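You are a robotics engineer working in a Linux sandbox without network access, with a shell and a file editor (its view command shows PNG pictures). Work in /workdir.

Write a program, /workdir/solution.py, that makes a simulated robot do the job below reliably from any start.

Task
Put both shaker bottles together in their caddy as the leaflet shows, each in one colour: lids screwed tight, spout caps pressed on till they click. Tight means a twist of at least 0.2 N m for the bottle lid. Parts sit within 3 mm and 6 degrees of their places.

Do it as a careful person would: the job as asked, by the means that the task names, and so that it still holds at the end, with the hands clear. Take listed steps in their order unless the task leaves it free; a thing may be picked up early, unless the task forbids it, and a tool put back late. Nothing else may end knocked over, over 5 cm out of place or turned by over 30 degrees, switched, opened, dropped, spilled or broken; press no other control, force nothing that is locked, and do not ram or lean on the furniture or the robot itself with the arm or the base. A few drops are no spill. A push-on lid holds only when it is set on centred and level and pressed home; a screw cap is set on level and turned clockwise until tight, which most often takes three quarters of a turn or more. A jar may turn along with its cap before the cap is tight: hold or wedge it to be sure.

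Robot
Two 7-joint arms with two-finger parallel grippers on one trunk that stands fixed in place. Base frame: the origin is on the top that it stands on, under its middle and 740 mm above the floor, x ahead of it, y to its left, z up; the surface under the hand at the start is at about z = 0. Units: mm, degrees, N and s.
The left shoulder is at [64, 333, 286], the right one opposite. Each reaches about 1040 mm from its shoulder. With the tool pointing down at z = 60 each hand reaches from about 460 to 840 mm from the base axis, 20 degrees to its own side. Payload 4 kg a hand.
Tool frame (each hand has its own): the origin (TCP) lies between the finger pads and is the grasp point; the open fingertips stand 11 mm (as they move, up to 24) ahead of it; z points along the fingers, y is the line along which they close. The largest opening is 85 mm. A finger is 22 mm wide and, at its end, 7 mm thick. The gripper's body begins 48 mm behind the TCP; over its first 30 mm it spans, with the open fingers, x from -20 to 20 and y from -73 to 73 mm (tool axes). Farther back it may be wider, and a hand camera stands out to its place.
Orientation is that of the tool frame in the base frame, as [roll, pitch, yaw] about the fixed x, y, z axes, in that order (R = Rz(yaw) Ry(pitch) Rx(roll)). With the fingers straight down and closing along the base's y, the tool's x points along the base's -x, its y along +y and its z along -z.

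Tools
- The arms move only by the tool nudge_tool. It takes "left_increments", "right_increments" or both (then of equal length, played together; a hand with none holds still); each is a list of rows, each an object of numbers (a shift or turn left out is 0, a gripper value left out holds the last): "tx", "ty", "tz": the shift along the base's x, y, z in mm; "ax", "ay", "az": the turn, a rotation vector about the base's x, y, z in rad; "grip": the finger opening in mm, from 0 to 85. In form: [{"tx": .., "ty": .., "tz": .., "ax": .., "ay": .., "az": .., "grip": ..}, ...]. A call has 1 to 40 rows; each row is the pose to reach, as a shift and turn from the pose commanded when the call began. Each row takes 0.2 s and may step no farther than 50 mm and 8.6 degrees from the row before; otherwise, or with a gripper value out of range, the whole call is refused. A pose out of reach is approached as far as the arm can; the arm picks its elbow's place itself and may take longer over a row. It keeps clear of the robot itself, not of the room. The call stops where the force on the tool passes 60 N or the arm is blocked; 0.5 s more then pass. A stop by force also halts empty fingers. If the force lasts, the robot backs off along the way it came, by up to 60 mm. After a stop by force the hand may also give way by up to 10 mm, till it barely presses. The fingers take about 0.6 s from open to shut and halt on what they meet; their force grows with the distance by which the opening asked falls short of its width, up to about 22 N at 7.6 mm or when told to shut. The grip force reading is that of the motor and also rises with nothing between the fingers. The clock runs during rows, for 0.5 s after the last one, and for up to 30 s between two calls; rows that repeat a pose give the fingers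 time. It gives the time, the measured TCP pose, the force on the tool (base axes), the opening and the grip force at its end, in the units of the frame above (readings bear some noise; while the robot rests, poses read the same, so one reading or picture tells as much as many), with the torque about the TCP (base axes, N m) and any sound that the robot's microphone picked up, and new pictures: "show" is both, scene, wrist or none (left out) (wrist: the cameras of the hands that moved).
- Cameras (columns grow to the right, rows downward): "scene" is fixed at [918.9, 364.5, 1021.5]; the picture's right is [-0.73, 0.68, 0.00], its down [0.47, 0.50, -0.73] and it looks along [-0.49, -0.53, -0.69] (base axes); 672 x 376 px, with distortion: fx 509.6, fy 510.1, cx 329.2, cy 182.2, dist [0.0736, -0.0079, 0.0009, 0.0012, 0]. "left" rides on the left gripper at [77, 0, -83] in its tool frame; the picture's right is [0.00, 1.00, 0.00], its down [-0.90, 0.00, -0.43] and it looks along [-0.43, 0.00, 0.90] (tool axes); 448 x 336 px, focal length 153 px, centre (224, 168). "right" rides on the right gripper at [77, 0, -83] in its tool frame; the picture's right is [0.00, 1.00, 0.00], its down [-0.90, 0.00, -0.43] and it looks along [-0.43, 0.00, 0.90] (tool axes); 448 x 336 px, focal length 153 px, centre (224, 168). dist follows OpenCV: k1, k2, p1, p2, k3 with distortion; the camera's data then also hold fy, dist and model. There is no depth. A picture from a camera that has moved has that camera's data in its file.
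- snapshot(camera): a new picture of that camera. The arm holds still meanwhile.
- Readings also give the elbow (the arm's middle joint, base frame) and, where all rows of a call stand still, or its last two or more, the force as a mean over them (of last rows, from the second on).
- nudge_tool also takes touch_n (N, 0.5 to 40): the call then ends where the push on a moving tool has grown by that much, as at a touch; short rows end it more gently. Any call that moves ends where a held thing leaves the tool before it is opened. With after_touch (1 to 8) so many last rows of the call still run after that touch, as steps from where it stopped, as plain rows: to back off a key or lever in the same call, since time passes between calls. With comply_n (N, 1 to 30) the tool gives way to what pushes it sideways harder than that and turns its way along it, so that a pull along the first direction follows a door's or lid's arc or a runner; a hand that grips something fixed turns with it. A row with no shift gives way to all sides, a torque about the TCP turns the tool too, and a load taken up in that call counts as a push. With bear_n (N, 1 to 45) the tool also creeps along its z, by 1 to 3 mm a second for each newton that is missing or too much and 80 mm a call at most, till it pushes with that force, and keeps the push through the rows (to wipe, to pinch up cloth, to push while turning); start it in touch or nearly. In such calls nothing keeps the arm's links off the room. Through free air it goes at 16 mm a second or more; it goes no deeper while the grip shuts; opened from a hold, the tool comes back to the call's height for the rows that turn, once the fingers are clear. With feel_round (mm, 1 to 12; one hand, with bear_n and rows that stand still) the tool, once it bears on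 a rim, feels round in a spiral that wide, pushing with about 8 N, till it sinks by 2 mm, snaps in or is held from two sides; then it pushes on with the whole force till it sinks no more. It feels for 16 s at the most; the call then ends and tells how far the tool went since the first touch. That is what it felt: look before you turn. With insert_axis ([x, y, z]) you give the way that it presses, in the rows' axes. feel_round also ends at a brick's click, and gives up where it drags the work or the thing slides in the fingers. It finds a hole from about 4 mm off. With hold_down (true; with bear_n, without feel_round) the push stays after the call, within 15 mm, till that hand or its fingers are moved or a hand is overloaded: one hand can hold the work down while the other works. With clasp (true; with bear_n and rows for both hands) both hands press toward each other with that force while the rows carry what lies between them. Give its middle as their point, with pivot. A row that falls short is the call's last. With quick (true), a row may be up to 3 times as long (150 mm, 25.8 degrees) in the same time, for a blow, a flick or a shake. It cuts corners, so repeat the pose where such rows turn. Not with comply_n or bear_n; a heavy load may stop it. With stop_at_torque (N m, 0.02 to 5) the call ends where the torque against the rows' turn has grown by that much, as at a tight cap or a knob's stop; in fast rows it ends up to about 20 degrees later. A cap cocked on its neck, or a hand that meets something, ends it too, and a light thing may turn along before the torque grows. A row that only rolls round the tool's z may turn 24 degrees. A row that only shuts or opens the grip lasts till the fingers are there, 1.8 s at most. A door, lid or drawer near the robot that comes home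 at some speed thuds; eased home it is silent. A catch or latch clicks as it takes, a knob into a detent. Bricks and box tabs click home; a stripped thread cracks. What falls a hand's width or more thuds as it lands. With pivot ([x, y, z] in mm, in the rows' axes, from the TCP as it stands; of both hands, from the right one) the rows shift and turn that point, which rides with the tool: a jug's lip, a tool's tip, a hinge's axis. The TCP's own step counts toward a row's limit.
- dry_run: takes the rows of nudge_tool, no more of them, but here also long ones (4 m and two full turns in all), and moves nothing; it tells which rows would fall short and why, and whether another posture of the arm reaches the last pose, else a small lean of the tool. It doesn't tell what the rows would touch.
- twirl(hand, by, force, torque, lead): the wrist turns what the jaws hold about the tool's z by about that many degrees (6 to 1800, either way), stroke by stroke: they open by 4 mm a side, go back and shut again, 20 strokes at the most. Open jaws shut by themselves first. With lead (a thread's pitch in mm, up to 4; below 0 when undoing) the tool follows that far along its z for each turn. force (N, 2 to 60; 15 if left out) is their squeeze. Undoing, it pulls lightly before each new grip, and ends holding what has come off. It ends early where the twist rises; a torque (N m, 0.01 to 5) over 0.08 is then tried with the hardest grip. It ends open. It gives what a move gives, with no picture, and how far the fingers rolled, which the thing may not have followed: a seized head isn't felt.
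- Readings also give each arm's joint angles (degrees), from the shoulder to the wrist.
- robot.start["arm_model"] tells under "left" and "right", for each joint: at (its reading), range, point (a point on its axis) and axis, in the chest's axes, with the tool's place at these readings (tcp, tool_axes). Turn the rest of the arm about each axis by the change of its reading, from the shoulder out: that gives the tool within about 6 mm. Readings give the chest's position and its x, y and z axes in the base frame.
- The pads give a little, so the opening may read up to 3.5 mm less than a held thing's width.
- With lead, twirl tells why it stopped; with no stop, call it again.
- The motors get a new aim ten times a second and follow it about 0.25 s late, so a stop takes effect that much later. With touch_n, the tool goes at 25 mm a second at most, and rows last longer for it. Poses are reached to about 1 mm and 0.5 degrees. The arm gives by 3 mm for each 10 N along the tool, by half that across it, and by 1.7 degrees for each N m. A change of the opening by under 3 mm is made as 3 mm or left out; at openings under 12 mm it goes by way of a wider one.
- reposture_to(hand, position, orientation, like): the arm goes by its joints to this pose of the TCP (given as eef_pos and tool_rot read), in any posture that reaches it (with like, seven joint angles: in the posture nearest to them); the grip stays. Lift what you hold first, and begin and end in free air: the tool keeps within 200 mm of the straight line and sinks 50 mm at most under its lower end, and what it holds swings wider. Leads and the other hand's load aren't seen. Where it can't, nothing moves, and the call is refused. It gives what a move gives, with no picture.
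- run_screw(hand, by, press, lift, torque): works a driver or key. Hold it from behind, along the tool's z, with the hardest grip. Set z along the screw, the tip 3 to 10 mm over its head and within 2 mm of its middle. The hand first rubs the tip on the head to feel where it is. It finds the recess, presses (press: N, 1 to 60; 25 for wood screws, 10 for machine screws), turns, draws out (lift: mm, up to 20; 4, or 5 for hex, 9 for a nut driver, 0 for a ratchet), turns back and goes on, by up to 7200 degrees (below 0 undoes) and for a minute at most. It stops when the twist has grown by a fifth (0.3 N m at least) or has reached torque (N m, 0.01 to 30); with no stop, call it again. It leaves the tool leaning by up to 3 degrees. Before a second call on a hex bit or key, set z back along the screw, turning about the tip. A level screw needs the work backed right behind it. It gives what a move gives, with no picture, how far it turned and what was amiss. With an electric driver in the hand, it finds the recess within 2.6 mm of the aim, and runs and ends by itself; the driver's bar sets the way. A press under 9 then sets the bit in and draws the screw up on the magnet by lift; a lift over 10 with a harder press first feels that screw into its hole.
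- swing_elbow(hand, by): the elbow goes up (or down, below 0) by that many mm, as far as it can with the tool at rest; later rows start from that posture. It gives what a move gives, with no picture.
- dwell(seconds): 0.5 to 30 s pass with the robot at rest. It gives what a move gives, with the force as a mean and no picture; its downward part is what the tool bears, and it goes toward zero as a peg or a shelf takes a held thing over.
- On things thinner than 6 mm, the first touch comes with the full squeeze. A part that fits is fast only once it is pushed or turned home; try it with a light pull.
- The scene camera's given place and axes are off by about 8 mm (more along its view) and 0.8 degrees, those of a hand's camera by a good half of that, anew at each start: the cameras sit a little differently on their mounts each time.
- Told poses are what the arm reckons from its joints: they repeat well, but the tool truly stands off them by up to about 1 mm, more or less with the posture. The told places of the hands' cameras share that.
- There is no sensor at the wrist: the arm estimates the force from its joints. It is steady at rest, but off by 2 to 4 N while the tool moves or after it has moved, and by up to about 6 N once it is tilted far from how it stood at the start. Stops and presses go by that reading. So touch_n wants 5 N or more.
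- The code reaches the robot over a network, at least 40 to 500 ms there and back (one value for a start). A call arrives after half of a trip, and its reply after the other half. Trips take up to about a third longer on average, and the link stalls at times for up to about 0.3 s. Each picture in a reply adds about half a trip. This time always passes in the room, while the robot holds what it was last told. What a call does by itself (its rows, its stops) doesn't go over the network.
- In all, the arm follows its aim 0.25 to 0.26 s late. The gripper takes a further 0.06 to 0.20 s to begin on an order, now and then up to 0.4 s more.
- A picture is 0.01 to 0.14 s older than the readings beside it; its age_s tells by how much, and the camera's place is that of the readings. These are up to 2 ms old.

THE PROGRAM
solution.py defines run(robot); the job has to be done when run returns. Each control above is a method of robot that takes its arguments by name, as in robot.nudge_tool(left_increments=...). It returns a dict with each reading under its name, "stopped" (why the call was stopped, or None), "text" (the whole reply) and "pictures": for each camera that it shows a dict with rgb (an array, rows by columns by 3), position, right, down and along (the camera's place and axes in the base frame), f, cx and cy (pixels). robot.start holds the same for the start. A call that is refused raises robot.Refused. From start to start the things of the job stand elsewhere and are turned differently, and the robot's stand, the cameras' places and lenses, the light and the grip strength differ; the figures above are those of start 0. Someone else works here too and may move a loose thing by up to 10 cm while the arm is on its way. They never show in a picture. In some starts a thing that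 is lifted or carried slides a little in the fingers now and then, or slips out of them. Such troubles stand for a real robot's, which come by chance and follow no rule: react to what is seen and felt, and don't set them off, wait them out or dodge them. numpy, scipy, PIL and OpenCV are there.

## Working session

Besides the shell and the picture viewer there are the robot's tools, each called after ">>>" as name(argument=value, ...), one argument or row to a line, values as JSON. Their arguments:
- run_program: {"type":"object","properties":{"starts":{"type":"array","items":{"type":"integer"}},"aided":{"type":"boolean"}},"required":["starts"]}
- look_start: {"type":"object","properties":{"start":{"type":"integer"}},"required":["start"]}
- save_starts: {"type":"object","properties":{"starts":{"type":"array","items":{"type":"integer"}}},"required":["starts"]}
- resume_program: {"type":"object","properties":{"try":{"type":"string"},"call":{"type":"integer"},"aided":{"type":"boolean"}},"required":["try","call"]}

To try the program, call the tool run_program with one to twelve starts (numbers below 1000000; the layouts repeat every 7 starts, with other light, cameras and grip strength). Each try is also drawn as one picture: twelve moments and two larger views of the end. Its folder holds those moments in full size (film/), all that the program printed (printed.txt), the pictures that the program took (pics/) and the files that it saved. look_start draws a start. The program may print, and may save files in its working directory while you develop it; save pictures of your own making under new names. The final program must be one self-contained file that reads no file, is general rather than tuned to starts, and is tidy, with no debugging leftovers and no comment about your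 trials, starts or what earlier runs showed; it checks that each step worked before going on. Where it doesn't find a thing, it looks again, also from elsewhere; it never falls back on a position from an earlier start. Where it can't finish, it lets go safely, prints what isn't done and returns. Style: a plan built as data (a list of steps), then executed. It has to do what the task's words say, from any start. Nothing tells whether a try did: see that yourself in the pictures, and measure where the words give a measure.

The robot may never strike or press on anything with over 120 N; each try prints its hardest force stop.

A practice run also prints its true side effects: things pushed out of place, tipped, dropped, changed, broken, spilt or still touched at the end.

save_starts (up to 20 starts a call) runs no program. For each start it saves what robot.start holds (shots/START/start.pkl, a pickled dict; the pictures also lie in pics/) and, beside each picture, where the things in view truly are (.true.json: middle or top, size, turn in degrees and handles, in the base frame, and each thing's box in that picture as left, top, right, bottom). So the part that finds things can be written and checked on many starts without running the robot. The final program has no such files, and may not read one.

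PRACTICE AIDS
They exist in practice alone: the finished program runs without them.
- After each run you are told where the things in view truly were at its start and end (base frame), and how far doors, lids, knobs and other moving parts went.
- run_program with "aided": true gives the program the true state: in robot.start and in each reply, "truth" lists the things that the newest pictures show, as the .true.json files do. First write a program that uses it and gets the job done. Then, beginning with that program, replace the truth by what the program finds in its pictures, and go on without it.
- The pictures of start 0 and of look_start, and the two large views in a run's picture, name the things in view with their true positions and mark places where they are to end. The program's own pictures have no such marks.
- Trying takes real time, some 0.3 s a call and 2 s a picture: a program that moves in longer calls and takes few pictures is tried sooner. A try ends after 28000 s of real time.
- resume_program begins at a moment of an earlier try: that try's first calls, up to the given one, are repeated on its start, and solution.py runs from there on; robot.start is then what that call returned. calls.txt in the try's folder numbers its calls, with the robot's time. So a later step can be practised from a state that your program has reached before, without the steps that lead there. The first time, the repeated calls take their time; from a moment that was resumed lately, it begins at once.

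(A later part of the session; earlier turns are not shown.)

>>> run_program(
  starts=[46,49,53,55,57,58,59,60,61,62,63,65],
  aided=true,
)

```text
start 46: the program ran to its end; ended at 1263 s after 602 calls; force stops 0; side effects: none; picture: runs/030_start46/film.png
truly, at the start (base frame, mm): bottle caddy middle [195.0, -352.0, 17.0], turned 99.0 degrees; shaker bottle middle [172.0, -587.0, 62.0], turned 93.0 degrees; mixing ball middle [282.0, -582.0, 18.0], turned 93.0 degrees; strainer grid middle [227.0, -61.0, 17.0], turned 87.0 degrees; shaker bottle middle [176.0, -677.0, 52.0], turned 93.0 degrees; mixing ball middle [286.0, -672.0, 18.0], turned 93.0 degrees; strainer grid middle [232.0, 29.0, 17.0], turned 87.0 degrees; bottle lid middle [147.0, 33.0, 22.0], turned 87.0 degrees; spout cap middle [307.0, 24.0, 12.0], turned 87.0 degrees; bottle lid middle [143.0, -57.0, 22.0], turned 87.0 degrees; spout cap middle [302.0, -65.0, 12.0], turned 87.0 degrees; bottle tray middle [224.0, -629.0, 8.0], turned 93.0 degrees; napkin middle [49.0, -957.0, 18.0], its own corners [[84.0, -911.0, 1.0], [134.0, -979.0, 15.0], [20.0, -1058.0, 1.0], [-68.0, -847.0, 1.0]], 32% lying open; bottle lid tray middle [220.0, -16.0, 8.0], turned 87.0 degrees
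truly, at the end (base frame, mm): bottle caddy middle [194.0, -352.0, 17.0], turned 98.0 degrees; shaker bottle middle [202.0, -403.0, 68.0], turned 129.0 degrees; mixing ball middle [183.0, -308.0, 29.0], turned 161.0 degrees; strainer grid middle [202.0, -402.0, 125.0], turned -11.0 degrees; shaker bottle middle [186.0, -303.0, 58.0], turned -179.0 degrees; bottle lid middle [202.0, -403.0, 132.0], turned 161.0 degrees; spout cap middle [202.0, -403.0, 148.0], turned -6.0 degrees; bottle lid middle [186.0, -303.0, 112.0], turned -65.0 degrees; spout cap middle [186.0, -303.0, 128.0], turned 71.0 degrees; bottle tray middle [224.0, -629.0, 8.0], turned 93.0 degrees; napkin middle [49.0, -957.0, 18.0], its own corners [[84.0, -911.0, 1.0], [134.0, -979.0, 15.0], [20.0, -1058.0, 1.0], [-68.0, -847.0, 1.0]], 32% lying open
DONE

start 49: the program ran to its end; ended at 1057 s after 644 calls; force stops 0; side effects: none; picture: runs/030_start49/film.png
truly, at the start (base frame, mm): bottle caddy middle [205.0, -308.0, 17.0], turned 98.0 degrees; shaker bottle middle [180.0, -595.0, 62.0], turned 90.0 degrees; mixing ball middle [290.0, -595.0, 18.0], turned 90.0 degrees; strainer grid middle [240.0, -57.0, 17.0], turned 87.0 degrees; shaker bottle middle [180.0, -685.0, 52.0], turned 90.0 degrees; mixing ball middle [290.0, -685.0, 18.0], turned 90.0 degrees; strainer grid middle [244.0, 33.0, 17.0], turned 87.0 degrees; bottle lid middle [159.0, 37.0, 22.0], turned 87.0 degrees; spout cap middle [319.0, 30.0, 12.0], turned 87.0 degrees; bottle lid middle [155.0, -53.0, 22.0], turned 87.0 degrees; spout cap middle [315.0, -60.0, 12.0], turned 87.0 degrees; bottle tray middle [230.0, -640.0, 8.0], turned 90.0 degrees; napkin middle [49.0, -957.0, 18.0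], its own corners [[84.0, -911.0, 1.0], [134.0, -979.0, 15.0], [20.0, -1058.0, 1.0], [-68.0, -847.0, 1.0]], 32% lying open; bottle lid tray middle [232.0, -12.0, 8.0], turned 87.0 degrees
truly, at the end (base frame, mm): bottle caddy middle [206.0, -309.0, 17.0], turned 97.0 degrees; shaker bottle middle [213.0, -359.0, 68.0], turned 151.0 degrees; mixing ball middle [201.0, -268.0, 29.0], turned 136.0 degrees; strainer grid middle [213.0, -360.0, 127.0], turned 90.0 degrees; shaker bottle middle [200.0, -260.0, 58.0], turned -166.0 degrees; bottle lid middle [213.0, -359.0, 132.0], turned 177.0 degrees; spout cap middle [213.0, -359.0, 148.0], turned 27.0 degrees; bottle lid middle [200.0, -260.0, 112.0], turned -129.0 degrees; spout cap middle [200.0, -260.0, 128.0], turned 72.0 degrees; bottle tray middle [230.0, -640.0, 8.0], turned 90.0 degrees; napkin middle [49.0, -957.0, 18.0], its own corners [[84.0, -911.0, 1.0], [134.0, -979.0, 15.0], [20.0, -1058.0, 1.0], [-68.0, -847.0, 1.0]], 32% lying open
DONE

start 53: the program ran to its end; ended at 1019 s after 596 calls; force stops 0; side effects: none; picture: runs/030_start53/film.png
truly, at the start (base frame, mm): bottle caddy middle [195.0, -352.0, 17.0], turned 99.0 degrees; shaker bottle middle [172.0, -587.0, 62.0], turned 93.0 degrees; mixing ball middle [282.0, -582.0, 18.0], turned 93.0 degrees; strainer grid middle [227.0, -61.0, 17.0], turned 87.0 degrees; shaker bottle middle [176.0, -677.0, 52.0], turned 93.0 degrees; mixing ball middle [286.0, -672.0, 18.0], turned 93.0 degrees; strainer grid middle [232.0, 29.0, 17.0], turned 87.0 degrees; bottle lid middle [147.0, 33.0, 22.0], turned 87.0 degrees; spout cap middle [307.0, 24.0, 12.0], turned 87.0 degrees; bottle lid middle [143.0,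 -57.0, 22.0], turned 87.0 degrees; spout cap middle [302.0, -65.0, 12.0], turned 87.0 degrees; bottle tray middle [224.0, -629.0, 8.0], turned 93.0 degrees; bottle lid tray middle [220.0, -16.0, 8.0], turned 87.0 degrees
truly, at the end (base frame, mm): bottle caddy middle [195.0, -352.0, 17.0], turned 99.0 degrees; shaker bottle middle [204.0, -402.0, 68.0], turned 132.0 degrees; mixing ball middle [188.0, -304.0, 29.0], turned 150.0 degrees; strainer grid middle [203.0, -402.0, 125.0], turned -9.0 degrees; shaker bottle middle [186.0, -303.0, 58.0], turned 179.0 degrees; bottle lid middle [204.0, -402.0, 132.0], turned 159.0 degrees; spout cap middle [204.0, -402.0, 148.0], turned -3.0 degrees; bottle lid middle [186.0, -303.0, 112.0], turned -66.0 degrees; spout cap middle [186.0, -303.0, 128.0], turned 71.0 degrees; bottle tray middle [224.0, -629.0, 8.0], turned 93.0 degrees; napkin middle [49.0, -957.0, 18.0], its own corners [[84.0, -911.0, 1.0], [134.0, -979.0, 15.0], [20.0, -1058.0, 1.0], [-68.0, -847.0, 1.0]], 32% lying open
DONE

start 55: the program ran to its end; ended at 1087 s after 606 calls; force stops 0; side effects: none; picture: runs/030_start55/film.png
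truly, at the start (base frame, mm): bottle caddy middle [200.0, -351.0, 17.0], turned 77.0 degrees; shaker bottle middle [172.0, -599.0, 62.0], turned 91.0 degrees; mixing ball middle [282.0, -597.0, 18.0], turned 91.0 degrees; strainer grid middle [262.0, -57.0, 17.0], turned 100.0 degrees; shaker bottle middle [173.0, -689.0, 52.0], turned 91.0 degrees; mixing ball middle [283.0, -687.0, 18.0], turned 91.0 degrees; strainer grid middle [247.0, 32.0, 17.0], turned 100.0 degrees; bottle lid middle [163.0, 17.0, 22.0], turned 100.0 degrees; spout cap middle [321.0, 45.0, 12.0], turned 100.0 degrees; bottle lid middle [179.0, -72.0, 22.0], turned 100.0 degrees; spout cap middle [336.0, -44.0, 12.0], turned 100.0 degrees; bottle tray middle [222.0, -643.0, 8.0], turned 91.0 degrees; napkin middle [49.0, -957.0, 18.0], its own corners [[85.0, -911.0, 1.0], [134.0, -979.0, 15.0], [20.0, -1058.0, 1.0], [-67.0, -847.0, 1.0]], 32% lying open; bottle lid tray middle [245.0, -14.0, 8.0], turned 100.0 degrees
truly, at the end (base frame, mm): bottle caddy middle [201.0, -351.0, 17.0], turned 77.0 degrees; shaker bottle middle [190.0, -400.0, 68.0], turned 132.0 degrees; mixing ball middle [213.0, -311.0, 29.0], turned 160.0 degrees; shaker bottle middle [211.0, -302.0, 58.0], turned 180.0 degrees; bottle lid middle [190.0, -400.0, 132.0], turned 171.0 degrees; spout cap middle [190.0, -400.0, 148.0], turned 11.0 degrees; bottle lid middle [211.0, -302.0, 112.0], turned -81.0 degrees; spout cap middle [211.0, -302.0, 128.0], turned 85.0 degrees; bottle tray middle [222.0, -643.0, 8.0], turned 91.0 degrees; napkin middle [49.0, -957.0, 18.0], its own corners [[85.0, -911.0, 1.0], [134.0, -979.0, 15.0], [20.0, -1058.0, 1.0], [-67.0, -847.0, 1.0]], 32% lying open
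DONE

start 57: the program ran to its end; ended at 1101 s after 638 calls; force stops 0; side effects: none; picture: runs/030_start57/film.png
truly, at the start (base frame, mm): bottle caddy middle [206.0, -323.0, 17.0], turned 103.0 degrees; shaker bottle middle [180.0, -595.0, 62.0], turned 90.0 degrees; mixing ball middle [290.0, -595.0, 18.0], turned 90.0 degrees; strainer grid middle [219.0, -52.0, 17.0], turned 91.0 degrees; shaker bottle middle [180.0, -685.0, 52.0], turned 90.0 degrees; mixing ball middle [290.0, -685.0, 18.0], turned 90.0 degrees; strainer grid middle [217.0, 38.0, 17.0], turned 91.0 degrees; bottle lid middle [132.0, 37.0, 22.0], turned 91.0 degrees; spout cap middle [292.0, 40.0, 12.0], turned 91.0 degrees; bottle lid middle [134.0, -53.0, 22.0], turned 91.0 degrees; spout cap middle [294.0, -50.0, 12.0], turned 91.0 degrees; bottle tray middle [230.0, -640.0, 8.0], turned 90.0 degrees; napkin middle [49.0, -957.0, 18.0], its own corners [[85.0, -911.0, 1.0], [134.0, -979.0, 15.0], [20.0, -1058.0, 1.0], [-67.0, -847.0, 1.0]], 32% lying open; bottle lid tray middle [208.0, -7.0, 8.0], turned 91.0 degrees
truly, at the end (base frame, mm): bottle caddy middle [207.0, -322.0, 17.0], turned 103.0 degrees; shaker bottle middle [219.0, -371.0, 68.0], turned 132.0 degrees; shaker bottle middle [195.0, -274.0, 58.0], turned -168.0 degrees; bottle lid middle [219.0, -371.0, 132.0], turned 177.0 degrees; spout cap middle [219.0, -371.0, 148.0], turned 17.0 degrees; bottle lid middle [195.0, -274.0, 112.0], turned -93.0 degrees; spout cap middle [195.0, -274.0, 128.0], turned 61.0 degrees; bottle tray middle [230.0, -640.0, 8.0], turned 90.0 degrees; napkin middle [49.0, -957.0, 18.0], its own corners [[85.0, -911.0, 1.0], [134.0, -979.0, 15.0],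 [20.0, -1058.0, 1.0], [-67.0, -847.0, 1.0]], 32% lying open
Mishap: the yellow bottle has slipped out of the fingers
DONE

start 58: the program ran to its end; ended at 801 s after 429 calls; force stops 0; side effects: none; picture: runs/030_start58/film.png
truly, at the start (base frame, mm): bottle caddy middle [205.0, -378.0, 17.0], turned -94.0 degrees; shaker bottle middle [229.0, -118.0, 62.0], turned -90.0 degrees; mixing ball middle [119.0, -118.0, 18.0], turned -90.0 degrees; strainer grid middle [161.0, -660.0, 17.0], turned -96.0 degrees; shaker bottle middle [229.0, -28.0, 52.0], turned -90.0 degrees; mixing ball middle [119.0, -28.0, 18.0], turned -90.0 degrees; strainer grid middle [151.0, -750.0, 17.0], turned -96.0 degrees; bottle lid middle [235.0, -759.0, 22.0], turned -96.0 degrees; spout cap middle [76.0, -741.0, 12.0], turned -96.0 degrees; bottle lid middle [245.0, -670.0, 22.0], turned -96.0 degrees; spout cap middle [86.0, -652.0, 12.0], turned -96.0 degrees; bottle lid tray middle [166.0, -706.0, 8.0], turned -96.0 degrees; shaker leaflet middle [479.0, -355.0, 133.0], turned -85.0 degrees
truly, at the end (base frame, mm): bottle caddy middle [205.0, -378.0, 17.0], turned -94.0 degrees; shaker bottle middle [208.0, -328.0, 68.0], turned -105.0 degrees; mixing ball middle [119.0, -118.0, 18.0], turned -90.0 degrees; strainer grid middle [161.0, -660.0, 17.0], turned -96.0 degrees; shaker bottle middle [629.0, 370.0, 26.0], turned 51.0 degrees; mixing ball middle [119.0, -28.0, 18.0], turned -90.0 degrees; strainer grid middle [151.0, -750.0, 17.0], turned -96.0 degrees; bottle lid middle [235.0, -759.0, 22.0], turned -96.0 degrees; spout cap middle [76.0, -741.0, 12.0], turned -96.0 degrees; bottle lid middle [245.0, -670.0, 22.0], turned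 -96.0 degrees; spout cap middle [86.0, -652.0, 12.0], turned -96.0 degrees; napkin middle [351.0, 257.0, 18.0], its own corners [[315.0, 211.0, 1.0], [266.0, 279.0, 15.0], [380.0, 358.0, 1.0], [470.0, 148.0, 1.0]], 33% lying open; bottle lid tray middle [166.0, -706.0, 8.0], turned -96.0 degrees
Mishap: the yellow bottle has slipped out of the fingers
Mishap: the yellow bottle is not to be seen
Mishap: the yellow bottle is not to be seen
Mishap: the yellow bottle is not to be seen
Mishap: the yellow bottle is not to be seen
Mishap: the yellow bottle is not to be seen
Mishap: the yellow bottle is not to be seen
Mishap: the yellow bottle is not to be seen
NOT DONE stand the bottles in the caddy

start 59: the program ran to its end; ended at 1086 s after 608 calls; force stops 0; side effects: none; picture: runs/030_start59/film.png
truly, at the start (base frame, mm): bottle caddy middle [222.0, -382.0, 17.0], turned 127.0 degrees; shaker bottle middle [180.0, -595.0, 62.0], turned 90.0 degrees; mixing ball middle [290.0, -595.0, 18.0], turned 90.0 degrees; strainer grid middle [237.0, -48.0, 17.0], turned 103.0 degrees; shaker bottle middle [180.0, -685.0, 52.0], turned 90.0 degrees; mixing ball middle [290.0, -685.0, 18.0], turned 90.0 degrees; strainer grid middle [218.0, 39.0, 17.0], turned 103.0 degrees; bottle lid middle [135.0, 21.0, 22.0], turned 103.0 degrees; spout cap middle [291.0, 56.0, 12.0], turned 103.0 degrees; bottle lid middle [155.0, -67.0, 22.0], turned 103.0 degrees; spout cap middle [311.0, -32.0, 12.0], turned 103.0 degrees; bottle tray middle [230.0, -640.0, 8.0], turned 90.0 degrees; napkin middle [49.0, -957.0, 18.0], its own corners [[84.0, -911.0, 1.0], [134.0, -979.0, 15.0], [20.0, -1058.0, 1.0], [-68.0, -847.0, 1.0]], 32% lying open; bottle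 lid tray middle [218.0, -7.0, 8.0], turned 103.0 degrees
truly, at the end (base frame, mm): bottle caddy middle [222.0, -381.0, 17.0], turned 127.0 degrees; shaker bottle middle [253.0, -421.0, 68.0], turned 121.0 degrees; mixing ball middle [190.0, -348.0, 29.0], turned 148.0 degrees; strainer grid middle [253.0, -422.0, 125.0], turned 5.0 degrees; shaker bottle middle [192.0, -340.0, 58.0], turned 151.0 degrees; strainer grid middle [192.0, -340.0, 105.0], turned 73.0 degrees; bottle lid middle [253.0, -421.0, 132.0], turned 164.0 degrees; spout cap middle [253.0, -421.0, 148.0], turned 13.0 degrees; bottle lid middle [192.0, -340.0, 112.0], turned -165.0 degrees; spout cap middle [192.0, -340.0, 128.0], turned 43.0 degrees; bottle tray middle [230.0, -640.0, 8.0], turned 90.0 degrees; napkin middle [49.0, -957.0, 18.0], its own corners [[84.0, -911.0, 1.0], [134.0, -979.0, 15.0], [20.0, -1058.0, 1.0], [-68.0, -847.0, 1.0]], 32% lying open
DONE

start 60: the program ran to its end; ended at 1164 s after 623 calls; force stops 0; side effects: none; picture: runs/030_start60/film.png
truly, at the start (base frame, mm): bottle caddy middle [195.0, -352.0, 17.0], turned 99.0 degrees; shaker bottle middle [172.0, -587.0, 62.0], turned 93.0 degrees; mixing ball middle [282.0, -582.0, 18.0], turned 93.0 degrees; strainer grid middle [227.0, -61.0, 17.0], turned 87.0 degrees; shaker bottle middle [177.0, -677.0, 52.0], turned 93.0 degrees; mixing ball middle [286.0, -672.0, 18.0], turned 93.0 degrees; strainer grid middle [232.0, 29.0, 17.0], turned 87.0 degrees; bottle lid middle [147.0, 33.0, 22.0], turned 87.0 degrees; spout cap middle [307.0, 25.0, 12.0], turned 87.0 degrees; bottle lid middle [143.0, -57.0, 22.0], turned 87.0 degrees; spout cap middle [302.0, -65.0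, 12.0], turned 87.0 degrees; bottle tray middle [224.0, -629.0, 8.0], turned 93.0 degrees
truly, at the end (base frame, mm): bottle caddy middle [196.0, -352.0, 17.0], turned 99.0 degrees; shaker bottle middle [205.0, -401.0, 68.0], turned 135.0 degrees; strainer grid middle [205.0, -401.0, 125.0], turned -18.0 degrees; shaker bottle middle [188.0, -303.0, 58.0], turned 164.0 degrees; bottle lid middle [205.0, -401.0, 132.0], turned 161.0 degrees; spout cap middle [205.0, -401.0, 148.0], turned -8.0 degrees; bottle lid middle [188.0, -303.0, 112.0], turned -74.0 degrees; spout cap middle [188.0, -303.0, 128.0], turned 71.0 degrees; bottle tray middle [224.0, -629.0, 8.0], turned 93.0 degrees; napkin middle [49.0, -957.0, 18.0], its own corners [[85.0, -911.0, 1.0], [134.0, -979.0, 15.0], [20.0, -1058.0, 1.0], [-67.0, -847.0, 1.0]], 32% lying open
DONE

start 61: the program ran to its end; ended at 1096 s after 616 calls; force stops 0; side effects: none; picture: runs/030_start61/film.png
truly, at the start (base frame, mm): bottle caddy middle [214.0, -319.0, 17.0], turned 102.0 degrees; shaker bottle middle [230.0, -545.0, 62.0], turned 90.0 degrees; mixing ball middle [340.0, -545.0, 18.0], turned 90.0 degrees; strainer grid middle [293.0, 5.0, 17.0], turned 90.0 degrees; shaker bottle middle [230.0, -635.0, 52.0], turned 90.0 degrees; mixing ball middle [340.0, -635.0, 18.0], turned 90.0 degrees; strainer grid middle [293.0, 95.0, 17.0], turned 90.0 degrees; bottle lid middle [208.0, 95.0, 22.0], turned 90.0 degrees; spout cap middle [368.0, 95.0, 12.0], turned 90.0 degrees; bottle lid middle [208.0, 5.0, 22.0], turned 90.0 degrees; spout cap middle [368.0, 5.0, 12.0], turned 90.0 degrees; bottle tray middle [280.0, -590.0, 8.0], turned 90.0 degrees; bottle lid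 tray middle [283.0, 50.0, 8.0], turned 90.0 degrees
truly, at the end (base frame, mm): bottle caddy middle [215.0, -319.0, 17.0], turned 103.0 degrees; shaker bottle middle [228.0, -367.0, 68.0], turned 131.0 degrees; shaker bottle middle [204.0, -271.0, 58.0], turned 172.0 degrees; bottle lid middle [228.0, -367.0, 132.0], turned 175.0 degrees; spout cap middle [228.0, -367.0, 148.0], turned 31.0 degrees; bottle lid middle [204.0, -271.0, 112.0], turned -113.0 degrees; spout cap middle [204.0, -271.0, 128.0], turned 60.0 degrees; napkin middle [99.0, -907.0, 18.0], its own corners [[135.0, -861.0, 1.0], [184.0, -929.0, 15.0], [70.0, -1008.0, 1.0], [-17.0, -797.0, 1.0]], 32% lying open; bottle tray middle [280.0, -590.0, 8.0], turned 90.0 degrees
DONE

start 62: the program ran to its end; ended at 1098 s after 711 calls; force stops 0; side effects: none; picture: runs/030_start62/film.png
truly, at the start (base frame, mm): bottle caddy middle [200.0, -351.0, 17.0], turned 77.0 degrees; shaker bottle middle [172.0, -599.0, 62.0], turned 91.0 degrees; mixing ball middle [282.0, -597.0, 18.0], turned 91.0 degrees; strainer grid middle [262.0, -57.0, 17.0], turned 100.0 degrees; shaker bottle middle [173.0, -689.0, 52.0], turned 91.0 degrees; mixing ball middle [283.0, -687.0, 18.0], turned 91.0 degrees; strainer grid middle [247.0, 32.0, 17.0], turned 100.0 degrees; bottle lid middle [163.0, 17.0, 22.0], turned 100.0 degrees; spout cap middle [321.0, 45.0, 12.0], turned 100.0 degrees; bottle lid middle [179.0, -72.0, 22.0], turned 100.0 degrees; spout cap middle [336.0, -44.0, 12.0], turned 100.0 degrees; bottle tray middle [222.0, -643.0, 8.0], turned 91.0 degrees; bottle lid tray middle [245.0, -14.0, 8.0], turned 100.0 degrees; napkin middle [49.0, -957.0, 18.0],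 its own corners [[85.0, -911.0, 1.0], [134.0, -979.0, 15.0], [20.0, -1058.0, 1.0], [-67.0, -847.0, 1.0]], 32% lying open
truly, at the end (base frame, mm): bottle caddy middle [204.0, -349.0, 17.0], turned 75.0 degrees; shaker bottle middle [192.0, -397.0, 68.0], turned 130.0 degrees; strainer grid middle [192.0, -396.0, 125.0], turned 18.0 degrees; shaker bottle middle [217.0, -302.0, 58.0], turned 158.0 degrees; bottle lid middle [192.0, -397.0, 132.0], turned 169.0 degrees; spout cap middle [192.0, -397.0, 148.0], turned 12.0 degrees; bottle lid middle [217.0, -302.0, 112.0], turned -81.0 degrees; spout cap middle [217.0, -302.0, 128.0], turned 84.0 degrees; bottle tray middle [216.0, -643.0, 8.0], turned 90.0 degrees; napkin middle [49.0, -957.0, 18.0], its own corners [[85.0, -911.0, 1.0], [134.0, -979.0, 15.0], [20.0, -1058.0, 1.0], [-67.0, -847.0, 1.0]], 32% lying open
Mishap: the yellow bottle does not go into its place
DONE

start 63: the program ran to its end; ended at 1139 s after 622 calls; force stops 0; side effects: none; picture: runs/030_start63/film.png
truly, at the start (base frame, mm): bottle caddy middle [205.0, -308.0, 17.0], turned 98.0 degrees; shaker bottle middle [180.0, -595.0, 62.0], turned 90.0 degrees; mixing ball middle [290.0, -595.0, 18.0], turned 90.0 degrees; strainer grid middle [240.0, -57.0, 17.0], turned 87.0 degrees; shaker bottle middle [180.0, -685.0, 52.0], turned 90.0 degrees; mixing ball middle [290.0, -685.0, 18.0], turned 90.0 degrees; strainer grid middle [244.0, 33.0, 17.0], turned 87.0 degrees; bottle lid middle [159.0, 37.0, 22.0], turned 87.0 degrees; spout cap middle [319.0, 30.0, 12.0], turned 87.0 degrees; bottle lid middle [155.0, -53.0, 22.0], turned 87.0 degrees; spout cap middle [315.0, -60.0, 12.0], turned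 87.0 degrees; bottle tray middle [230.0, -640.0, 8.0], turned 90.0 degrees; napkin middle [49.0, -957.0, 18.0], its own corners [[85.0, -911.0, 1.0], [134.0, -979.0, 15.0], [20.0, -1058.0, 1.0], [-67.0, -847.0, 1.0]], 32% lying open; bottle lid tray middle [232.0, -12.0, 8.0], turned 87.0 degrees; shaker leaflet middle [-107.0, -367.0, 133.0], turned 89.0 degrees
truly, at the end (base frame, mm): bottle caddy middle [205.0, -308.0, 17.0], turned 98.0 degrees; shaker bottle middle [213.0, -358.0, 68.0], turned 147.0 degrees; mixing ball middle [196.0, -267.0, 29.0], turned 151.0 degrees; shaker bottle middle [198.0, -259.0, 58.0], turned 161.0 degrees; bottle lid middle [213.0, -358.0, 132.0], turned 176.0 degrees; spout cap middle [213.0, -358.0, 148.0], turned 28.0 degrees; bottle lid middle [198.0, -259.0, 112.0], turned -113.0 degrees; spout cap middle [198.0, -259.0, 128.0], turned 72.0 degrees; bottle tray middle [230.0, -640.0, 8.0], turned 90.0 degrees; napkin middle [49.0, -957.0, 18.0], its own corners [[85.0, -911.0, 1.0], [134.0, -979.0, 15.0], [20.0, -1058.0, 1.0], [-67.0, -847.0, 1.0]], 32% lying open
DONE

start 65: the program ran to its end; ended at 540 s after 248 calls; force stops 0; side effects: none; picture: runs/030_start65/film.png
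truly, at the start (base frame, mm): bottle caddy middle [205.0, -377.0, 17.0], turned -94.0 degrees; shaker bottle middle [229.0, -118.0, 62.0], turned -90.0 degrees; mixing ball middle [119.0, -118.0, 18.0], turned -90.0 degrees; strainer grid middle [161.0, -660.0, 17.0], turned -96.0 degrees; shaker bottle middle [229.0, -28.0, 52.0], turned -90.0 degrees; strainer grid middle [151.0, -750.0, 17.0], turned -96.0 degrees; bottle lid middle [235.0, -759.0, 22.0], turned -96.0 degrees; spout cap middle [76.0, -741.0, 12.0], turned -96.0 degrees; bottle lid middle [245.0, -670.0, 22.0], turned -96.0 degrees; spout cap middle [86.0, -652.0, 12.0], turned -96.0 degrees; bottle lid tray middle [166.0, -706.0, 8.0], turned -96.0 degrees; shaker leaflet middle [479.0, -355.0, 133.0], turned -85.0 degrees; napkin middle [351.0, 257.0, 18.0], its own corners [[315.0, 211.0, 1.0], [265.0, 279.0, 15.0], [380.0, 358.0, 1.0], [467.0, 148.0, 1.0]], 32% lying open
truly, at the end (base frame, mm): bottle caddy middle [205.0, -377.0, 17.0], turned -94.0 degrees; shaker bottle middle [229.0, -118.0, 62.0], turned -90.0 degrees; mixing ball middle [119.0, -118.0, 18.0], turned -90.0 degrees; strainer grid middle [161.0, -660.0, 17.0], turned -96.0 degrees; shaker bottle middle [229.0, -28.0, 52.0], turned -90.0 degrees; mixing ball middle [119.0, -28.0, 18.0], turned -90.0 degrees; strainer grid middle [151.0, -750.0, 17.0], turned -96.0 degrees; bottle lid middle [235.0, -759.0, 22.0], turned -96.0 degrees; spout cap middle [76.0, -741.0, 12.0], turned -96.0 degrees; bottle lid middle [245.0, -670.0, 22.0], turned -96.0 degrees; spout cap middle [86.0, -652.0, 12.0], turned -96.0 degrees; napkin middle [351.0, 257.0, 18.0], its own corners [[315.0, 211.0, 1.0], [265.0, 279.0, 15.0],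 [380.0, 358.0, 1.0], [467.0, 148.0, 1.0]], 32% lying open; bottle lid tray middle [166.0, -706.0, 8.0], turned -96.0 degrees
Mishap: the left camera shows nothing to go by
Mishap: the left camera shows nothing to go by
Mishap: the left camera shows nothing to go by
Mishap: the left camera shows nothing to go by
Mishap: the left camera shows nothing to go by
Mishap: the left camera shows nothing to go by
NOT DONE find all parts
```

```bash
cd /workdir; ls; ls src w runs | head -150; wc -l src/*.py; cat mk.sh res.sh st.sh
```

```text
final.py
mk.sh
pics
res.sh
runs
shots
solution.py
src
st.sh
start0
sub.py
w
runs:
002_start9
003_start2
004_start0
005_start0
006_start0
007_start7
008_start14
008_start21
009_start21
010_start21
011_start21
012_start21
013_start21
014_start21
015_start21
016_start21
017_start21
018_start21
019_start21
019_start23
019_start25
020_start21
021_start21
022_start21
022_start22
022_start23
023_start21
024_start0
024_start29
024_start30
024_start31
024_start32
024_start33
024_start34
024_start7
025_start30
025_start31
025_start32
025_start33
026_start35
026_start36
026_start37
026_start38
027_start30
028_start39
028_start40
028_start41
028_start44
029_start45
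029_start46
029_start47
029_start48
029_start49
029_start50
029_start51
029_start52
029_start53
029_start54
029_start55
029_start56
030_start46
030_start49
030_start53
030_start55
030_start57
030_start58
030_start59
030_start60
030_start61
030_start62
030_start63
030_start65

src:
a_base.py
b_world.py
c_eyes.py
c_sight.py
c_stub.py
d_motion.py
dev.py
e_skills.py

w:
a.png
b.png
b2.pkl
base.pkl
cal.pkl
ck.py
ds.py
e1.py
e10.py
e11.py
e2.py
e3.py
e4.py
e5.py
e6.py
e7.py
e8.py
e9.py
fake.py
final_026.py
geo.py
h1.py
h2.py
ik1.py
kin0.py
lib0.py
lib1.py
log.txt
m.py
m2.py
model.py
mont.py
o1.txt
o2.txt
p1.py
p2.py
p3.py
pe.py
q1.py
q10.py
q11.py
q12.py
q2.py
q3.py
q4.py
q5.py
q6.py
q7.py
q8.py
q9.py
r1.py
r2.py
r3.py
r4.pkl
r4.py
r5.py
r6.py
r7.py
r8.py
ref.pkl
ref2.pkl
rooms.png
s1.py
scenes.png
scenes2.png
  197 src/a_base.py
  240 src/b_world.py
  315 src/c_eyes.py
  194 src/c_sight.py
   75 src/c_stub.py
  227 src/d_motion.py
  103 src/dev.py
  424 src/e_skills.py
 1775 total
cd /workdir; cat src/a_base.py src/b_world.py src/c_sight.py src/c_eyes.py src/d_motion.py src/e_skills.py src/dev.py > solution.py; for x in "$@"; do echo "$x" >> solution.py; done; python -c "import ast;ast.parse(open('solution.py').read())"
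# usage: sh res.sh RUN STEP [eyes]
cd /workdir; sh mk.sh "$3"; python - $1 $2 <<'PY'
import sys, zlib, base64
d=open('runs/%s/step%02d.bin'%(sys.argv[1],int(sys.argv[2])),'rb').read()
open('solution.py','a').write('\nRESUME = %r\n'%base64.b64encode(zlib.compress(d)))
PY
grep "STEP $2 " runs/$1/log.txt
# summary of runs: sh st.sh 024
for d in /workdir/runs/$1_*; do echo "== $d: $(tail -1 $d/log.txt)"; grep -h "TROUBLE\|doubt\|crack\|LOOK False\|NOT DONE\|Traceback\|HEARD\|left the tool" $d/log.txt | cut -c1-200; grep " lower " $d/log.txt | grep -v "\[0. 0. 0.\]" | cut -c1-150; sed -n '/STEP 1 /,$p' $d/log.txt | grep " found "; done
```

```bash
cd /workdir; cat src/a_base.py src/b_world.py
```

```text
"""Put two shaker bottles together in their caddy. Lengths in mm, angles in degrees."""
from contextlib import suppress
from copy import copy
from dataclasses import dataclass, replace
from functools import lru_cache, partial
from itertools import chain, product

import cv2
import numpy as np
from scipy.spatial import ConvexHull
from scipy.spatial.distance import cdist
from scipy.spatial.transform import Rotation

UP = np.array([0.0, 0.0, 1.0])
SIDES = ("left", "right")


class Trouble(Exception):
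    """A step did not work out; it may be tried again."""


# ---------------------------------------------------------------- geometry

def wrap(angle):
    return (angle + 180) % 360 - 180


def unit(vector):
    return vector / max(np.linalg.norm(vector), 1e-9)


def heading(angle):
    return np.array([np.cos(np.radians(angle)), np.sin(np.radians(angle)), 0.0])


def bearing(vector):
    return np.degrees(np.arctan2(vector[1], vector[0]))


def turn(axis, angle):
    return cv2.Rodrigues(np.radians(angle) * np.asarray(axis, float))[0]


def rotvec(matrix):
    return Rotation.from_matrix(matrix).as_rotvec()


def frame_of(axis):
    """Axes whose third one is the given direction."""
    first = unit(np.cross([0, 1, 0] if abs(axis[1]) < 0.9 else [1, 0, 0], axis))
    return np.c_[first, np.cross(axis, first), axis]


def attitude(yaw, tilt=0.0):
    """Tool axes with level jaws: the camera lies toward yaw, and the wrist leans that way by tilt."""
    return turn(UP, yaw) @ turn([0, 1, 0], tilt) @ np.diag([1.0, -1.0, -1.0])


def yaw_and_tilt(axes):
    yaw = bearing(axes[:, 1]) + 90
    return yaw, np.degrees(np.arctan2(-axes[:, 2] @ heading(yaw), -axes[2, 2]))


def reach_of_tips(opening):
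    """How far the fingertips stand ahead of the TCP."""
    return 24 - 13 * (opening / 85) ** 2.4


@lru_cache(maxsize=None)
def hand_spheres(opening):
    """The hand as rows of (x, y, z, radius) in tool axes."""
    tip, half = reach_of_tips(opening), opening / 2
    finger = [(x, half + 4, tip - back, 4) for x in (-7, 0, 7) for back in (4, 13, 22, 31)]
    for x in (-9, 9):
        finger += [(x, half + 10, tip - 44, 10), (x, half + 22, tip - 48, 10),
                   (x, half / 2 + 40, tip / 2 - 61, 11), (x, 57, -75, 12), (x, half / 2 + 9, tip / 2 - 58, 10)]
    finger += [(0, 22, -68, 20), (-42, 12, -94, 17), (-42, 12, -106, 17), (52, 30, -154, 22)]
    middle = [(0, 0, -68, 20), (83, 0, -95, 22), (55, 0, -105, 15), (52, 0, -154, 22), (0, 0, -270, 48)]
    middle += [(0, 0, z, 42) for z in range(-120, -250, -30)]
    return np.array(finger + [(x, -y, z, r) for x, y, z, r in finger] + middle, float)


def gap(spheres, others):
    """The least distance between two sets of spheres."""
    return (cdist(spheres[:, :3], others[:, :3]) - spheres[:, 3:] - others[:, 3]).min()


class Arm:
    """Kinematics of one arm: a ball shoulder, an elbow and a ball wrist."""

    def __init__(self, start, side):
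        model, chest = start["arm_model"][side], np.array(start["chest axes"], float)
        self.side, self.sign = side, 1 if side == "right" else -1
        self.zero, self.limits = np.array(model["at"]), np.array(model["range"])
        self.points = np.array(model["point"]) @ chest + start["chest position"]
        self.axes = np.array([unit(axis) for axis in np.array(model["axis"]) @ chest])
        self.tcp = np.array(model["tcp"]) @ chest + start["chest position"]
        self.tool = (np.array(model["tool_axes"]) @ chest).T
        self.shoulder = np.r_[self.points[0, :2], self.points[1, 2]]
        pivots = np.vstack([self.points[1::2], self.tcp])
        self.upper, self.fore, self.hand = np.linalg.norm(np.diff(pivots, axis=0), axis=1)

    def forward(self, joints):
        """The posture that these joint angles give."""
        axes, shift, places = np.eye(3), np.zeros(3), []
        for point, axis, angle in zip(self.points, self.axes, joints - self.zero):
            places.append(axes @ point + shift)
            axes = axes @ turn(axis, angle)
            shift = places[-1] - axes @ point
        along, upper = unit(places[5] - self.shoulder), places[3] - self.shoulder
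        swivel = np.degrees(np.arctan2(upper @ np.cross(UP, along), upper @ (UP - along[2] * along)))
        return Posture(self, axes @ self.tcp + shift, axes @ self.tool, np.array(joints), places[3], swivel)

    def inverse(self, place, axes, swivel=0.0, flip=False):
        """The posture for a tool pose, with the elbow swivelled from its highest place."""
        rough = self.forward(self.ideal(place, axes, swivel, flip))
        joints = self.ideal(2 * place - rough.place, axes, swivel, flip) if rough.slack() > -15 else rough.joints
        return Posture(self, np.array(place, float), axes, joints, rough.elbow, swivel)

    def ideal(self, place, axes, swivel, flip):
        """Joint angles of an arm without the small offsets between its links."""
        line = place - self.hand * axes[:, 2] - self.shoulder
        span, along = np.linalg.norm(line), unit(line)
        bend = np.degrees(np.arccos(np.clip(
            (span ** 2 - self.upper ** 2 - self.fore ** 2) / (2 * self.upper * self.fore), -1, 1)))
        aside = turn(along, -swivel) @ unit(UP - along[2] * along)
        run = np.clip((span ** 2 + self.upper ** 2 - self.fore ** 2) / (2 * span * self.upper), -1, 1)
        upper, hinge = run * along + np.sqrt(1 - run ** 2) * aside, np.cross(aside, along)
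        frame = np.c_[np.cross(hinge, upper), hinge, upper]
        wrist = (frame @ turn([0, 1, 0], bend)).T @ axes * [-1, -1, 1]
        joints = np.r_[self.euler(frame), bend, self.euler(wrist)]
        if abs(joints[2]) > 90:
            joints[:3] = wrap(joints[0] + 180), -joints[1], wrap(joints[2] + 180)
        if flip:
            joints[4:] = wrap(joints[4] + 180), -joints[5], wrap(joints[6] + 180)
        joints[::2] *= self.sign * np.array([1, -1, -1, -1])
        return joints

    @staticmethod
    def euler(m):
        return np.degrees([np.arctan2(m[1, 2], m[0, 2]), np.arccos(np.clip(m[2, 2], -1, 1)),
                           np.arctan2(m[2, 1], -m[2, 0])])

    def column(self):
        return np.array([[*self.shoulder[:2], height, 50] for height in range(25, 300, 50)])

    def outward(self, place):
        return bearing(place - self.shoulder)


@dataclass
class Posture:
    arm: Arm
    place: np.ndarray
    axes: np.ndarray
    joints: np.ndarray
    elbow: np.ndarray
    swivel: float

    def shifted(self, shift):
        return self.arm.inverse(self.place + shift, self.axes, self.swivel, self.joints[5] < 0)

    def slack(self):
        """Degrees left to the nearest joint limit, or to a stretched elbow or wrist."""
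        low, high = self.arm.limits.T
        return min((self.joints - low).min(), (high - self.joints).min(),
                   self.joints[3] - 20, abs(self.joints[5]) - 15)

    def hand(self, opening):
        spheres = hand_spheres(round(opening)).copy()
        spheres[:, :3] = spheres[:, :3] @ self.axes.T + self.place
        return spheres

    def links(self):
        wrist = self.place - self.arm.hand * self.axes[:, 2]
        line = np.vstack([np.linspace(wrist, self.elbow, 7), np.linspace(self.elbow, self.arm.shoulder, 9)[1:]])
        return np.c_[line, [54] + [48] * 5 + [70] * 9]


def apart(first, second):
    """The least distance between two arms, each given as the spheres of its hand and of its links."""
    return min(gap(np.vstack(first), second[0]), gap(first[0], second[1]), gap(first[1], second[1]) - 30)


def block(middle, top, radius=0.0, half=(0.0, 0.0), yaw=0.0):
    """An upright box with rounded corners that stands on the table."""
    return np.r_[middle[:2], heading(yaw)[:2], half, radius, top]


def clearance(spheres, blocks):
    """The least distance from spheres to the blocks."""
    x, y, cos, sin, length, width, radius, top = blocks.T
    dx, dy = spheres[:, :1] - x, spheres[:, 1:2] - y
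    a, b = abs(dx * cos + dy * sin) - length, abs(dy * cos - dx * sin) - width
    side = np.hypot(a.clip(0), b.clip(0)) + np.maximum(a, b).clip(None, 0) - radius
    over = spheres[:, 2:3] - top
    return (np.hypot(side.clip(0), over.clip(0)) + np.maximum(side, over).clip(None, 0) - spheres[:, 3:]).min()


# ---------------------------------------------------------------- the things

CADDY_HALF, CADDY_TOP, WELL_FLOOR = (95.0, 45.0), 34.0, 10.0
TRAY_FLOOR, TRAY_RIM = 4.0, 15.0
BOTTLE_RADIUS = {"yellow": 25.5, "teal": 29.0}
BOTTLE_HEIGHT = {"yellow": 96.0, "teal": 116.0}
WELL_OFFSET = {"yellow": 50.0, "teal": -50.0}
ENTRY_DEPTH = {"bottle": CADDY_TOP - WELL_FLOOR, "ball": 3.0, "grid": 14.0, "lid": 6.0, "cap": 8.0}
BOTTLE_FLOOR, LID_TRAVEL = 5.0, 6.0
TRAY_HALVES = {"bottle tray": (95.0, 120.0), "lid tray": (95.0, 135.0)}
RING = np.array([heading(angle) for angle in np.arange(0, 360, 7.5)])


def profile(kind, colour):
    """A part as convex sections, each a list of (radius, height above the foot)."""
    r, h = BOTTLE_RADIUS[colour], BOTTLE_HEIGHT[colour]
    return {
        "bottle": [[(r - 2, 0), (r - 0.3, 3), (r - 0.3, h - 15), (r - 3, h - 13)], [(r - 3, h - 13), (r - 2.7, h)]],
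        "ball": [[(14 * np.sin(a), 14 - 14 * np.cos(a)) for a in np.linspace(0, np.pi, 17)]],
        "grid": [[(r - 6, 0), (r - 6, 4.7)], [(5.5, 4), (5.5, 25)]],
        "lid": [[(r + 1, 0), (r + 1, 17), (11, 22)], [(11.5, 22), (11.5, 35)]],
        "cap": [[(15, 0), (15, 14), (13, 16)]],
    }[kind]


def rings(kind, colour):
    """The round edges that show from above within its outline, each as (radius, height above the foot)."""
    r, h = BOTTLE_RADIUS[colour], BOTTLE_HEIGHT[colour]
    return {"bottle": [(r - 8, h - ENTRY_DEPTH["grid"])], "grid": [(r - 10, 4.0), (5.5, 25.0)], "lid": [(8.2, 35.0)]}.get(kind, [])


def lathe(section):
    return np.vstack([radius * RING + height * UP for radius, height in section])


def slab(half, top, corner=0.0):
    """The corners of a box that stands on the table, rounded as seen from above."""
    rim = np.sign(RING + 1e-6)[:, :2] * (np.array(half) - corner) + corner * RING[:, :2]
    return np.vstack([np.c_[rim, np.full(len(rim), height)] for height in (4, top)])


class Thing:
    """A rigid thing: convex pieces and flat hollows in its own axes, and where it stands."""
    colour, tone, hollows, height, buried = None, "grey", (), 0.0, -1.0
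    fitted = disturbed = plain = False

    def __init__(self, name):
        self.name, self.foot, self.frame = name, None, np.eye(3)

    def __str__(self):
        return self.name

    def placed(self, points):
        return points @ self.frame.T + self.foot

    @property
    def axis(self):
        return self.frame[:, 2]

    @property
    def yaw(self):
        return bearing(self.frame[:, 0])

    @property
    def top(self):
        return self.foot + self.height * self.axis

    @property
    def middle(self):
        return self.foot + self.height / 2 * self.axis


class Part(Thing):
    def __init__(self, kind, colour):
        super().__init__(f"ball for the {colour} bottle" if kind == "ball" else f"{colour} {kind}")
        self.kind, self.colour, self.tone = kind, colour, colour
        self.sections = [np.array(section, float) for section in profile(kind, colour)]
        self.pieces = [lathe(section) for section in self.sections]
        self.hollows = [lathe([ring]) for ring in rings(kind, colour)]
        self.radius, self.height = np.vstack(self.sections).max(axis=0)

    @property
    def width(self):
        """Its width between the fingers; an upright grid is taken by its knob."""
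        return 2 * (self.sections[-1][0, 0] if self.kind == "grid" and self.upright else self.radius)

    @property
    def upright(self):
        return self.axis[2] > 0.97

    @property
    def plain(self):
        """Whether its colour does not set it off from what lies behind it."""
        return self.kind == "ball" or self.fitted and self.kind in ("grid", "cap")

    @property
    def buried(self):
        """The height below which its outline is hidden in its seat."""
        return {"bottle": ENTRY_DEPTH["bottle"] + 2, "grid": 7}.get(self.kind, -1) if self.fitted else -1

    def rests(self):
        """The ways it can lie on a level floor, as (tilt, height of its middle)."""
        half = np.vstack(self.sections) - [0, self.height / 2]
        hull = ConvexHull(np.vstack([half, half * [-1, 1]]))
        return [(np.degrees(np.arctan2(abs(out), -up)), -offset) for ends, (out, up, offset) in zip(hull.simplices, hull.equations)
                if out > -0.01 and np.linalg.norm(np.subtract(*hull.points[ends])) > 12]

    def blocks(self):
        if self.upright:
            return [block(self.foot, self.foot[2] + top, radius)
                    for radius, top in (section.max(axis=0) for section in self.sections)]
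        lean = np.linalg.norm(self.axis[:2])
        top = max(self.foot[2], self.top[2]) + self.radius * lean
        if lean < 0.7:
            return [block(self.middle, top, self.radius)]
        return [block(self.middle, top, 0, (self.height / 2, self.radius), bearing(self.axis))]


class Caddy(Thing):
    kind, tone, half, height = "caddy", "dark", CADDY_HALF, CADDY_TOP
    pieces = [slab(CADDY_HALF, CADDY_TOP)]
    hollows = [lathe([(radius + 1, CADDY_TOP)]) + WELL_OFFSET[colour] * heading(0) for colour, radius in BOTTLE_RADIUS.items()]

    def well(self, colour):
        return self.placed(np.array([WELL_OFFSET[colour], 0, WELL_FLOOR]))

    def blocks(self):
        return [block(self.foot, self.height, 0, self.half, self.yaw)]


class Tray(Thing):
    kind, height = "tray", TRAY_RIM

    def __init__(self, name, half):
        super().__init__(name)
        self.half, self.pieces = np.array(half), [slab(half, TRAY_RIM, 18)]

    def holds(self, place, margin=0.0):
        return self.foot is not None and (abs((place - self.foot) @ self.frame)[:2] < self.half - margin).all()

    def blocks(self):
        (length, width), (along, across, _) = self.half - 3, self.frame.T
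        return [block(self.foot + sign * offset, TRAY_RIM, 3, half, self.yaw) for sign in (-1, 1)
                for offset, half in ((length * along, (0, width)), (width * across, (length, 0)))]


class Fingertips(Thing):
    """The ends of the wide-open fingers, in tool axes."""
    kind, buried = "fingertips", 1.0
    pieces = [np.array([(x * width, side * y, z) for x in (-1, 1) for y in (42.6, 49.9)
                        for width, z in ((10.3, 0), (10.3, 8.5), (8.5, 10.7))]) for side in (-1, 1)]

    def __init__(self, posture):
        super().__init__(self.kind)
        self.foot, self.frame = posture.place, posture.axes


def rectangle(middle, half, yaw):
    return np.array([middle[:2] + (a * half[0] * heading(yaw) + b * half[1] * heading(yaw + 90))[:2]
                     for a, b in ((1, 1), (-1, 1), (-1, -1), (1, -1))])


class World:
    """What is known of the table top, and how near the arms come to it."""

    def __init__(self, arms):
        self.parts = {(kind, colour): Part(kind, colour)
                      for kind in ("bottle", "ball", "grid", "lid", "cap") for colour in BOTTLE_RADIUS}
        self.caddy, self.trays = Caddy("caddy"), [Tray(*item) for item in TRAY_HALVES.items()]
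        self.columns = {side: block(arm.shoulder, arm.shoulder[2] + 45, 56) for side, arm in arms.items()}
        self.mast = [block((10, 0), 115, 65), *(block((45 - top / 4, 0), top, 35) for top in range(250, 1000, 150))]
        shoulders = np.array([arm.shoulder[:2] for arm in arms.values()])
        self.fence = np.array([shoulders.min(axis=0) - [280, 140], shoulders.max(axis=0) + [600, 140]])

    def widen(self, places, margin):
        """Note that no wall stands near these places; beyond the fence one may."""
        points = np.vstack([self.fence, *(place[:2] + side * margin for place in places for side in (-1, 1))])
        self.fence = np.array([points.min(axis=0), points.max(axis=0)])

    def within(self, spheres):
        """The least distance from spheres to the fence."""
        return (np.minimum(spheres[:, :2] - self.fence[0], self.fence[1] - spheres[:, :2]) - spheres[:, 3:]).min()

    def things(self):
        """All things whose place is known."""
        return [thing for thing in (self.caddy, *self.trays, *self.parts.values()) if thing.foot is not None]

    def stack(self, colour):
        """The bottle of this colour with what has been fitted to it."""
        return [part for part in self.parts.values() if part.colour == colour and part.fitted]

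    def support(self, part):
        """The thing that the part goes into or onto."""
        return self.caddy if part.kind == "bottle" else self.parts["lid" if part.kind == "cap" else "bottle", part.colour]

    def seat(self, part):
        """Where the part's foot belongs when the hand lets it go."""
        if part.kind == "bottle":
            return self.caddy.well(part.colour)
        return self.support(part).top - ENTRY_DEPTH[part.kind] * UP

    def set_in(self, part):
        """Note that the part has been let go at its seat."""
        part.foot, part.frame, part.fitted, part.disturbed = self.seat(part), np.eye(3), True, False
        if part.kind == "ball":
            part.foot[2] = WELL_FLOOR + BOTTLE_FLOOR
        elif part.kind == "grid":
            self.support(part).hollows = [part.hollows[0] + (part.foot[2] - WELL_FLOOR) * UP]

    def floor(self, place):
        return TRAY_FLOOR if any(tray.holds(place) for tray in self.trays) else 0.0

    def free_spots(self, part):
        """Spots on the trays with room for the part, the roomiest first, and the spot where it last was."""
        others = np.array([item for thing in self.things() if thing is not part for item in thing.blocks()])
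        spots = [tray.placed(np.array([x, y, TRAY_FLOOR])) for tray in self.trays
                 for x, y in product(*(np.linspace(42 - half, half - 42, 5) for half in tray.half))]
        rated = [(clearance(np.r_[spot, part.radius][None], others), spot) for spot in spots]
        spots = [spot for free, spot in sorted(rated, key=lambda item: -item[0]) if free > 8]
        return spots + [np.r_[part.middle[:2], self.floor(part.middle)]]

    def room(self, without=()):
        """A function that gives the least distance from spheres to anything but these parts."""
        blocks = [*self.mast, *self.columns.values()]
        floors = [block((0, 0), 0, 0, (3000, 3000))]
        floors += [block(tray.foot, TRAY_FLOOR, 0, tray.half, tray.yaw) for tray in self.trays if tray.foot is not None]
        corners = [rectangle(thing.middle, getattr(thing, "half", (70, 70)), thing.yaw) for thing in self.things()]
        blocks += [item for thing in self.things() if thing not in without for item in thing.blocks()]
        blocks, floors = np.array(blocks), np.array(floors)
        edges = ConvexHull(np.vstack(corners)).equations if corners else np.array([[0, 0, 1e3]])

        def distance(spheres):
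            # Beyond the work area other things may stand, such as the leaflet: keep above a slope there.
            beyond = (spheres[:, :2] @ edges[:, :2].T + edges[:, 2]).max(axis=1)
            slope = np.maximum(spheres[:, 2] - 270, (spheres[:, 2] - 2 * (beyond - 60)) / np.sqrt(5))
            floor = clearance(spheres, floors) + 3
            return min(clearance(spheres, blocks), floor, (slope - spheres[:, 3]).min(), self.within(spheres))
        return distance
```

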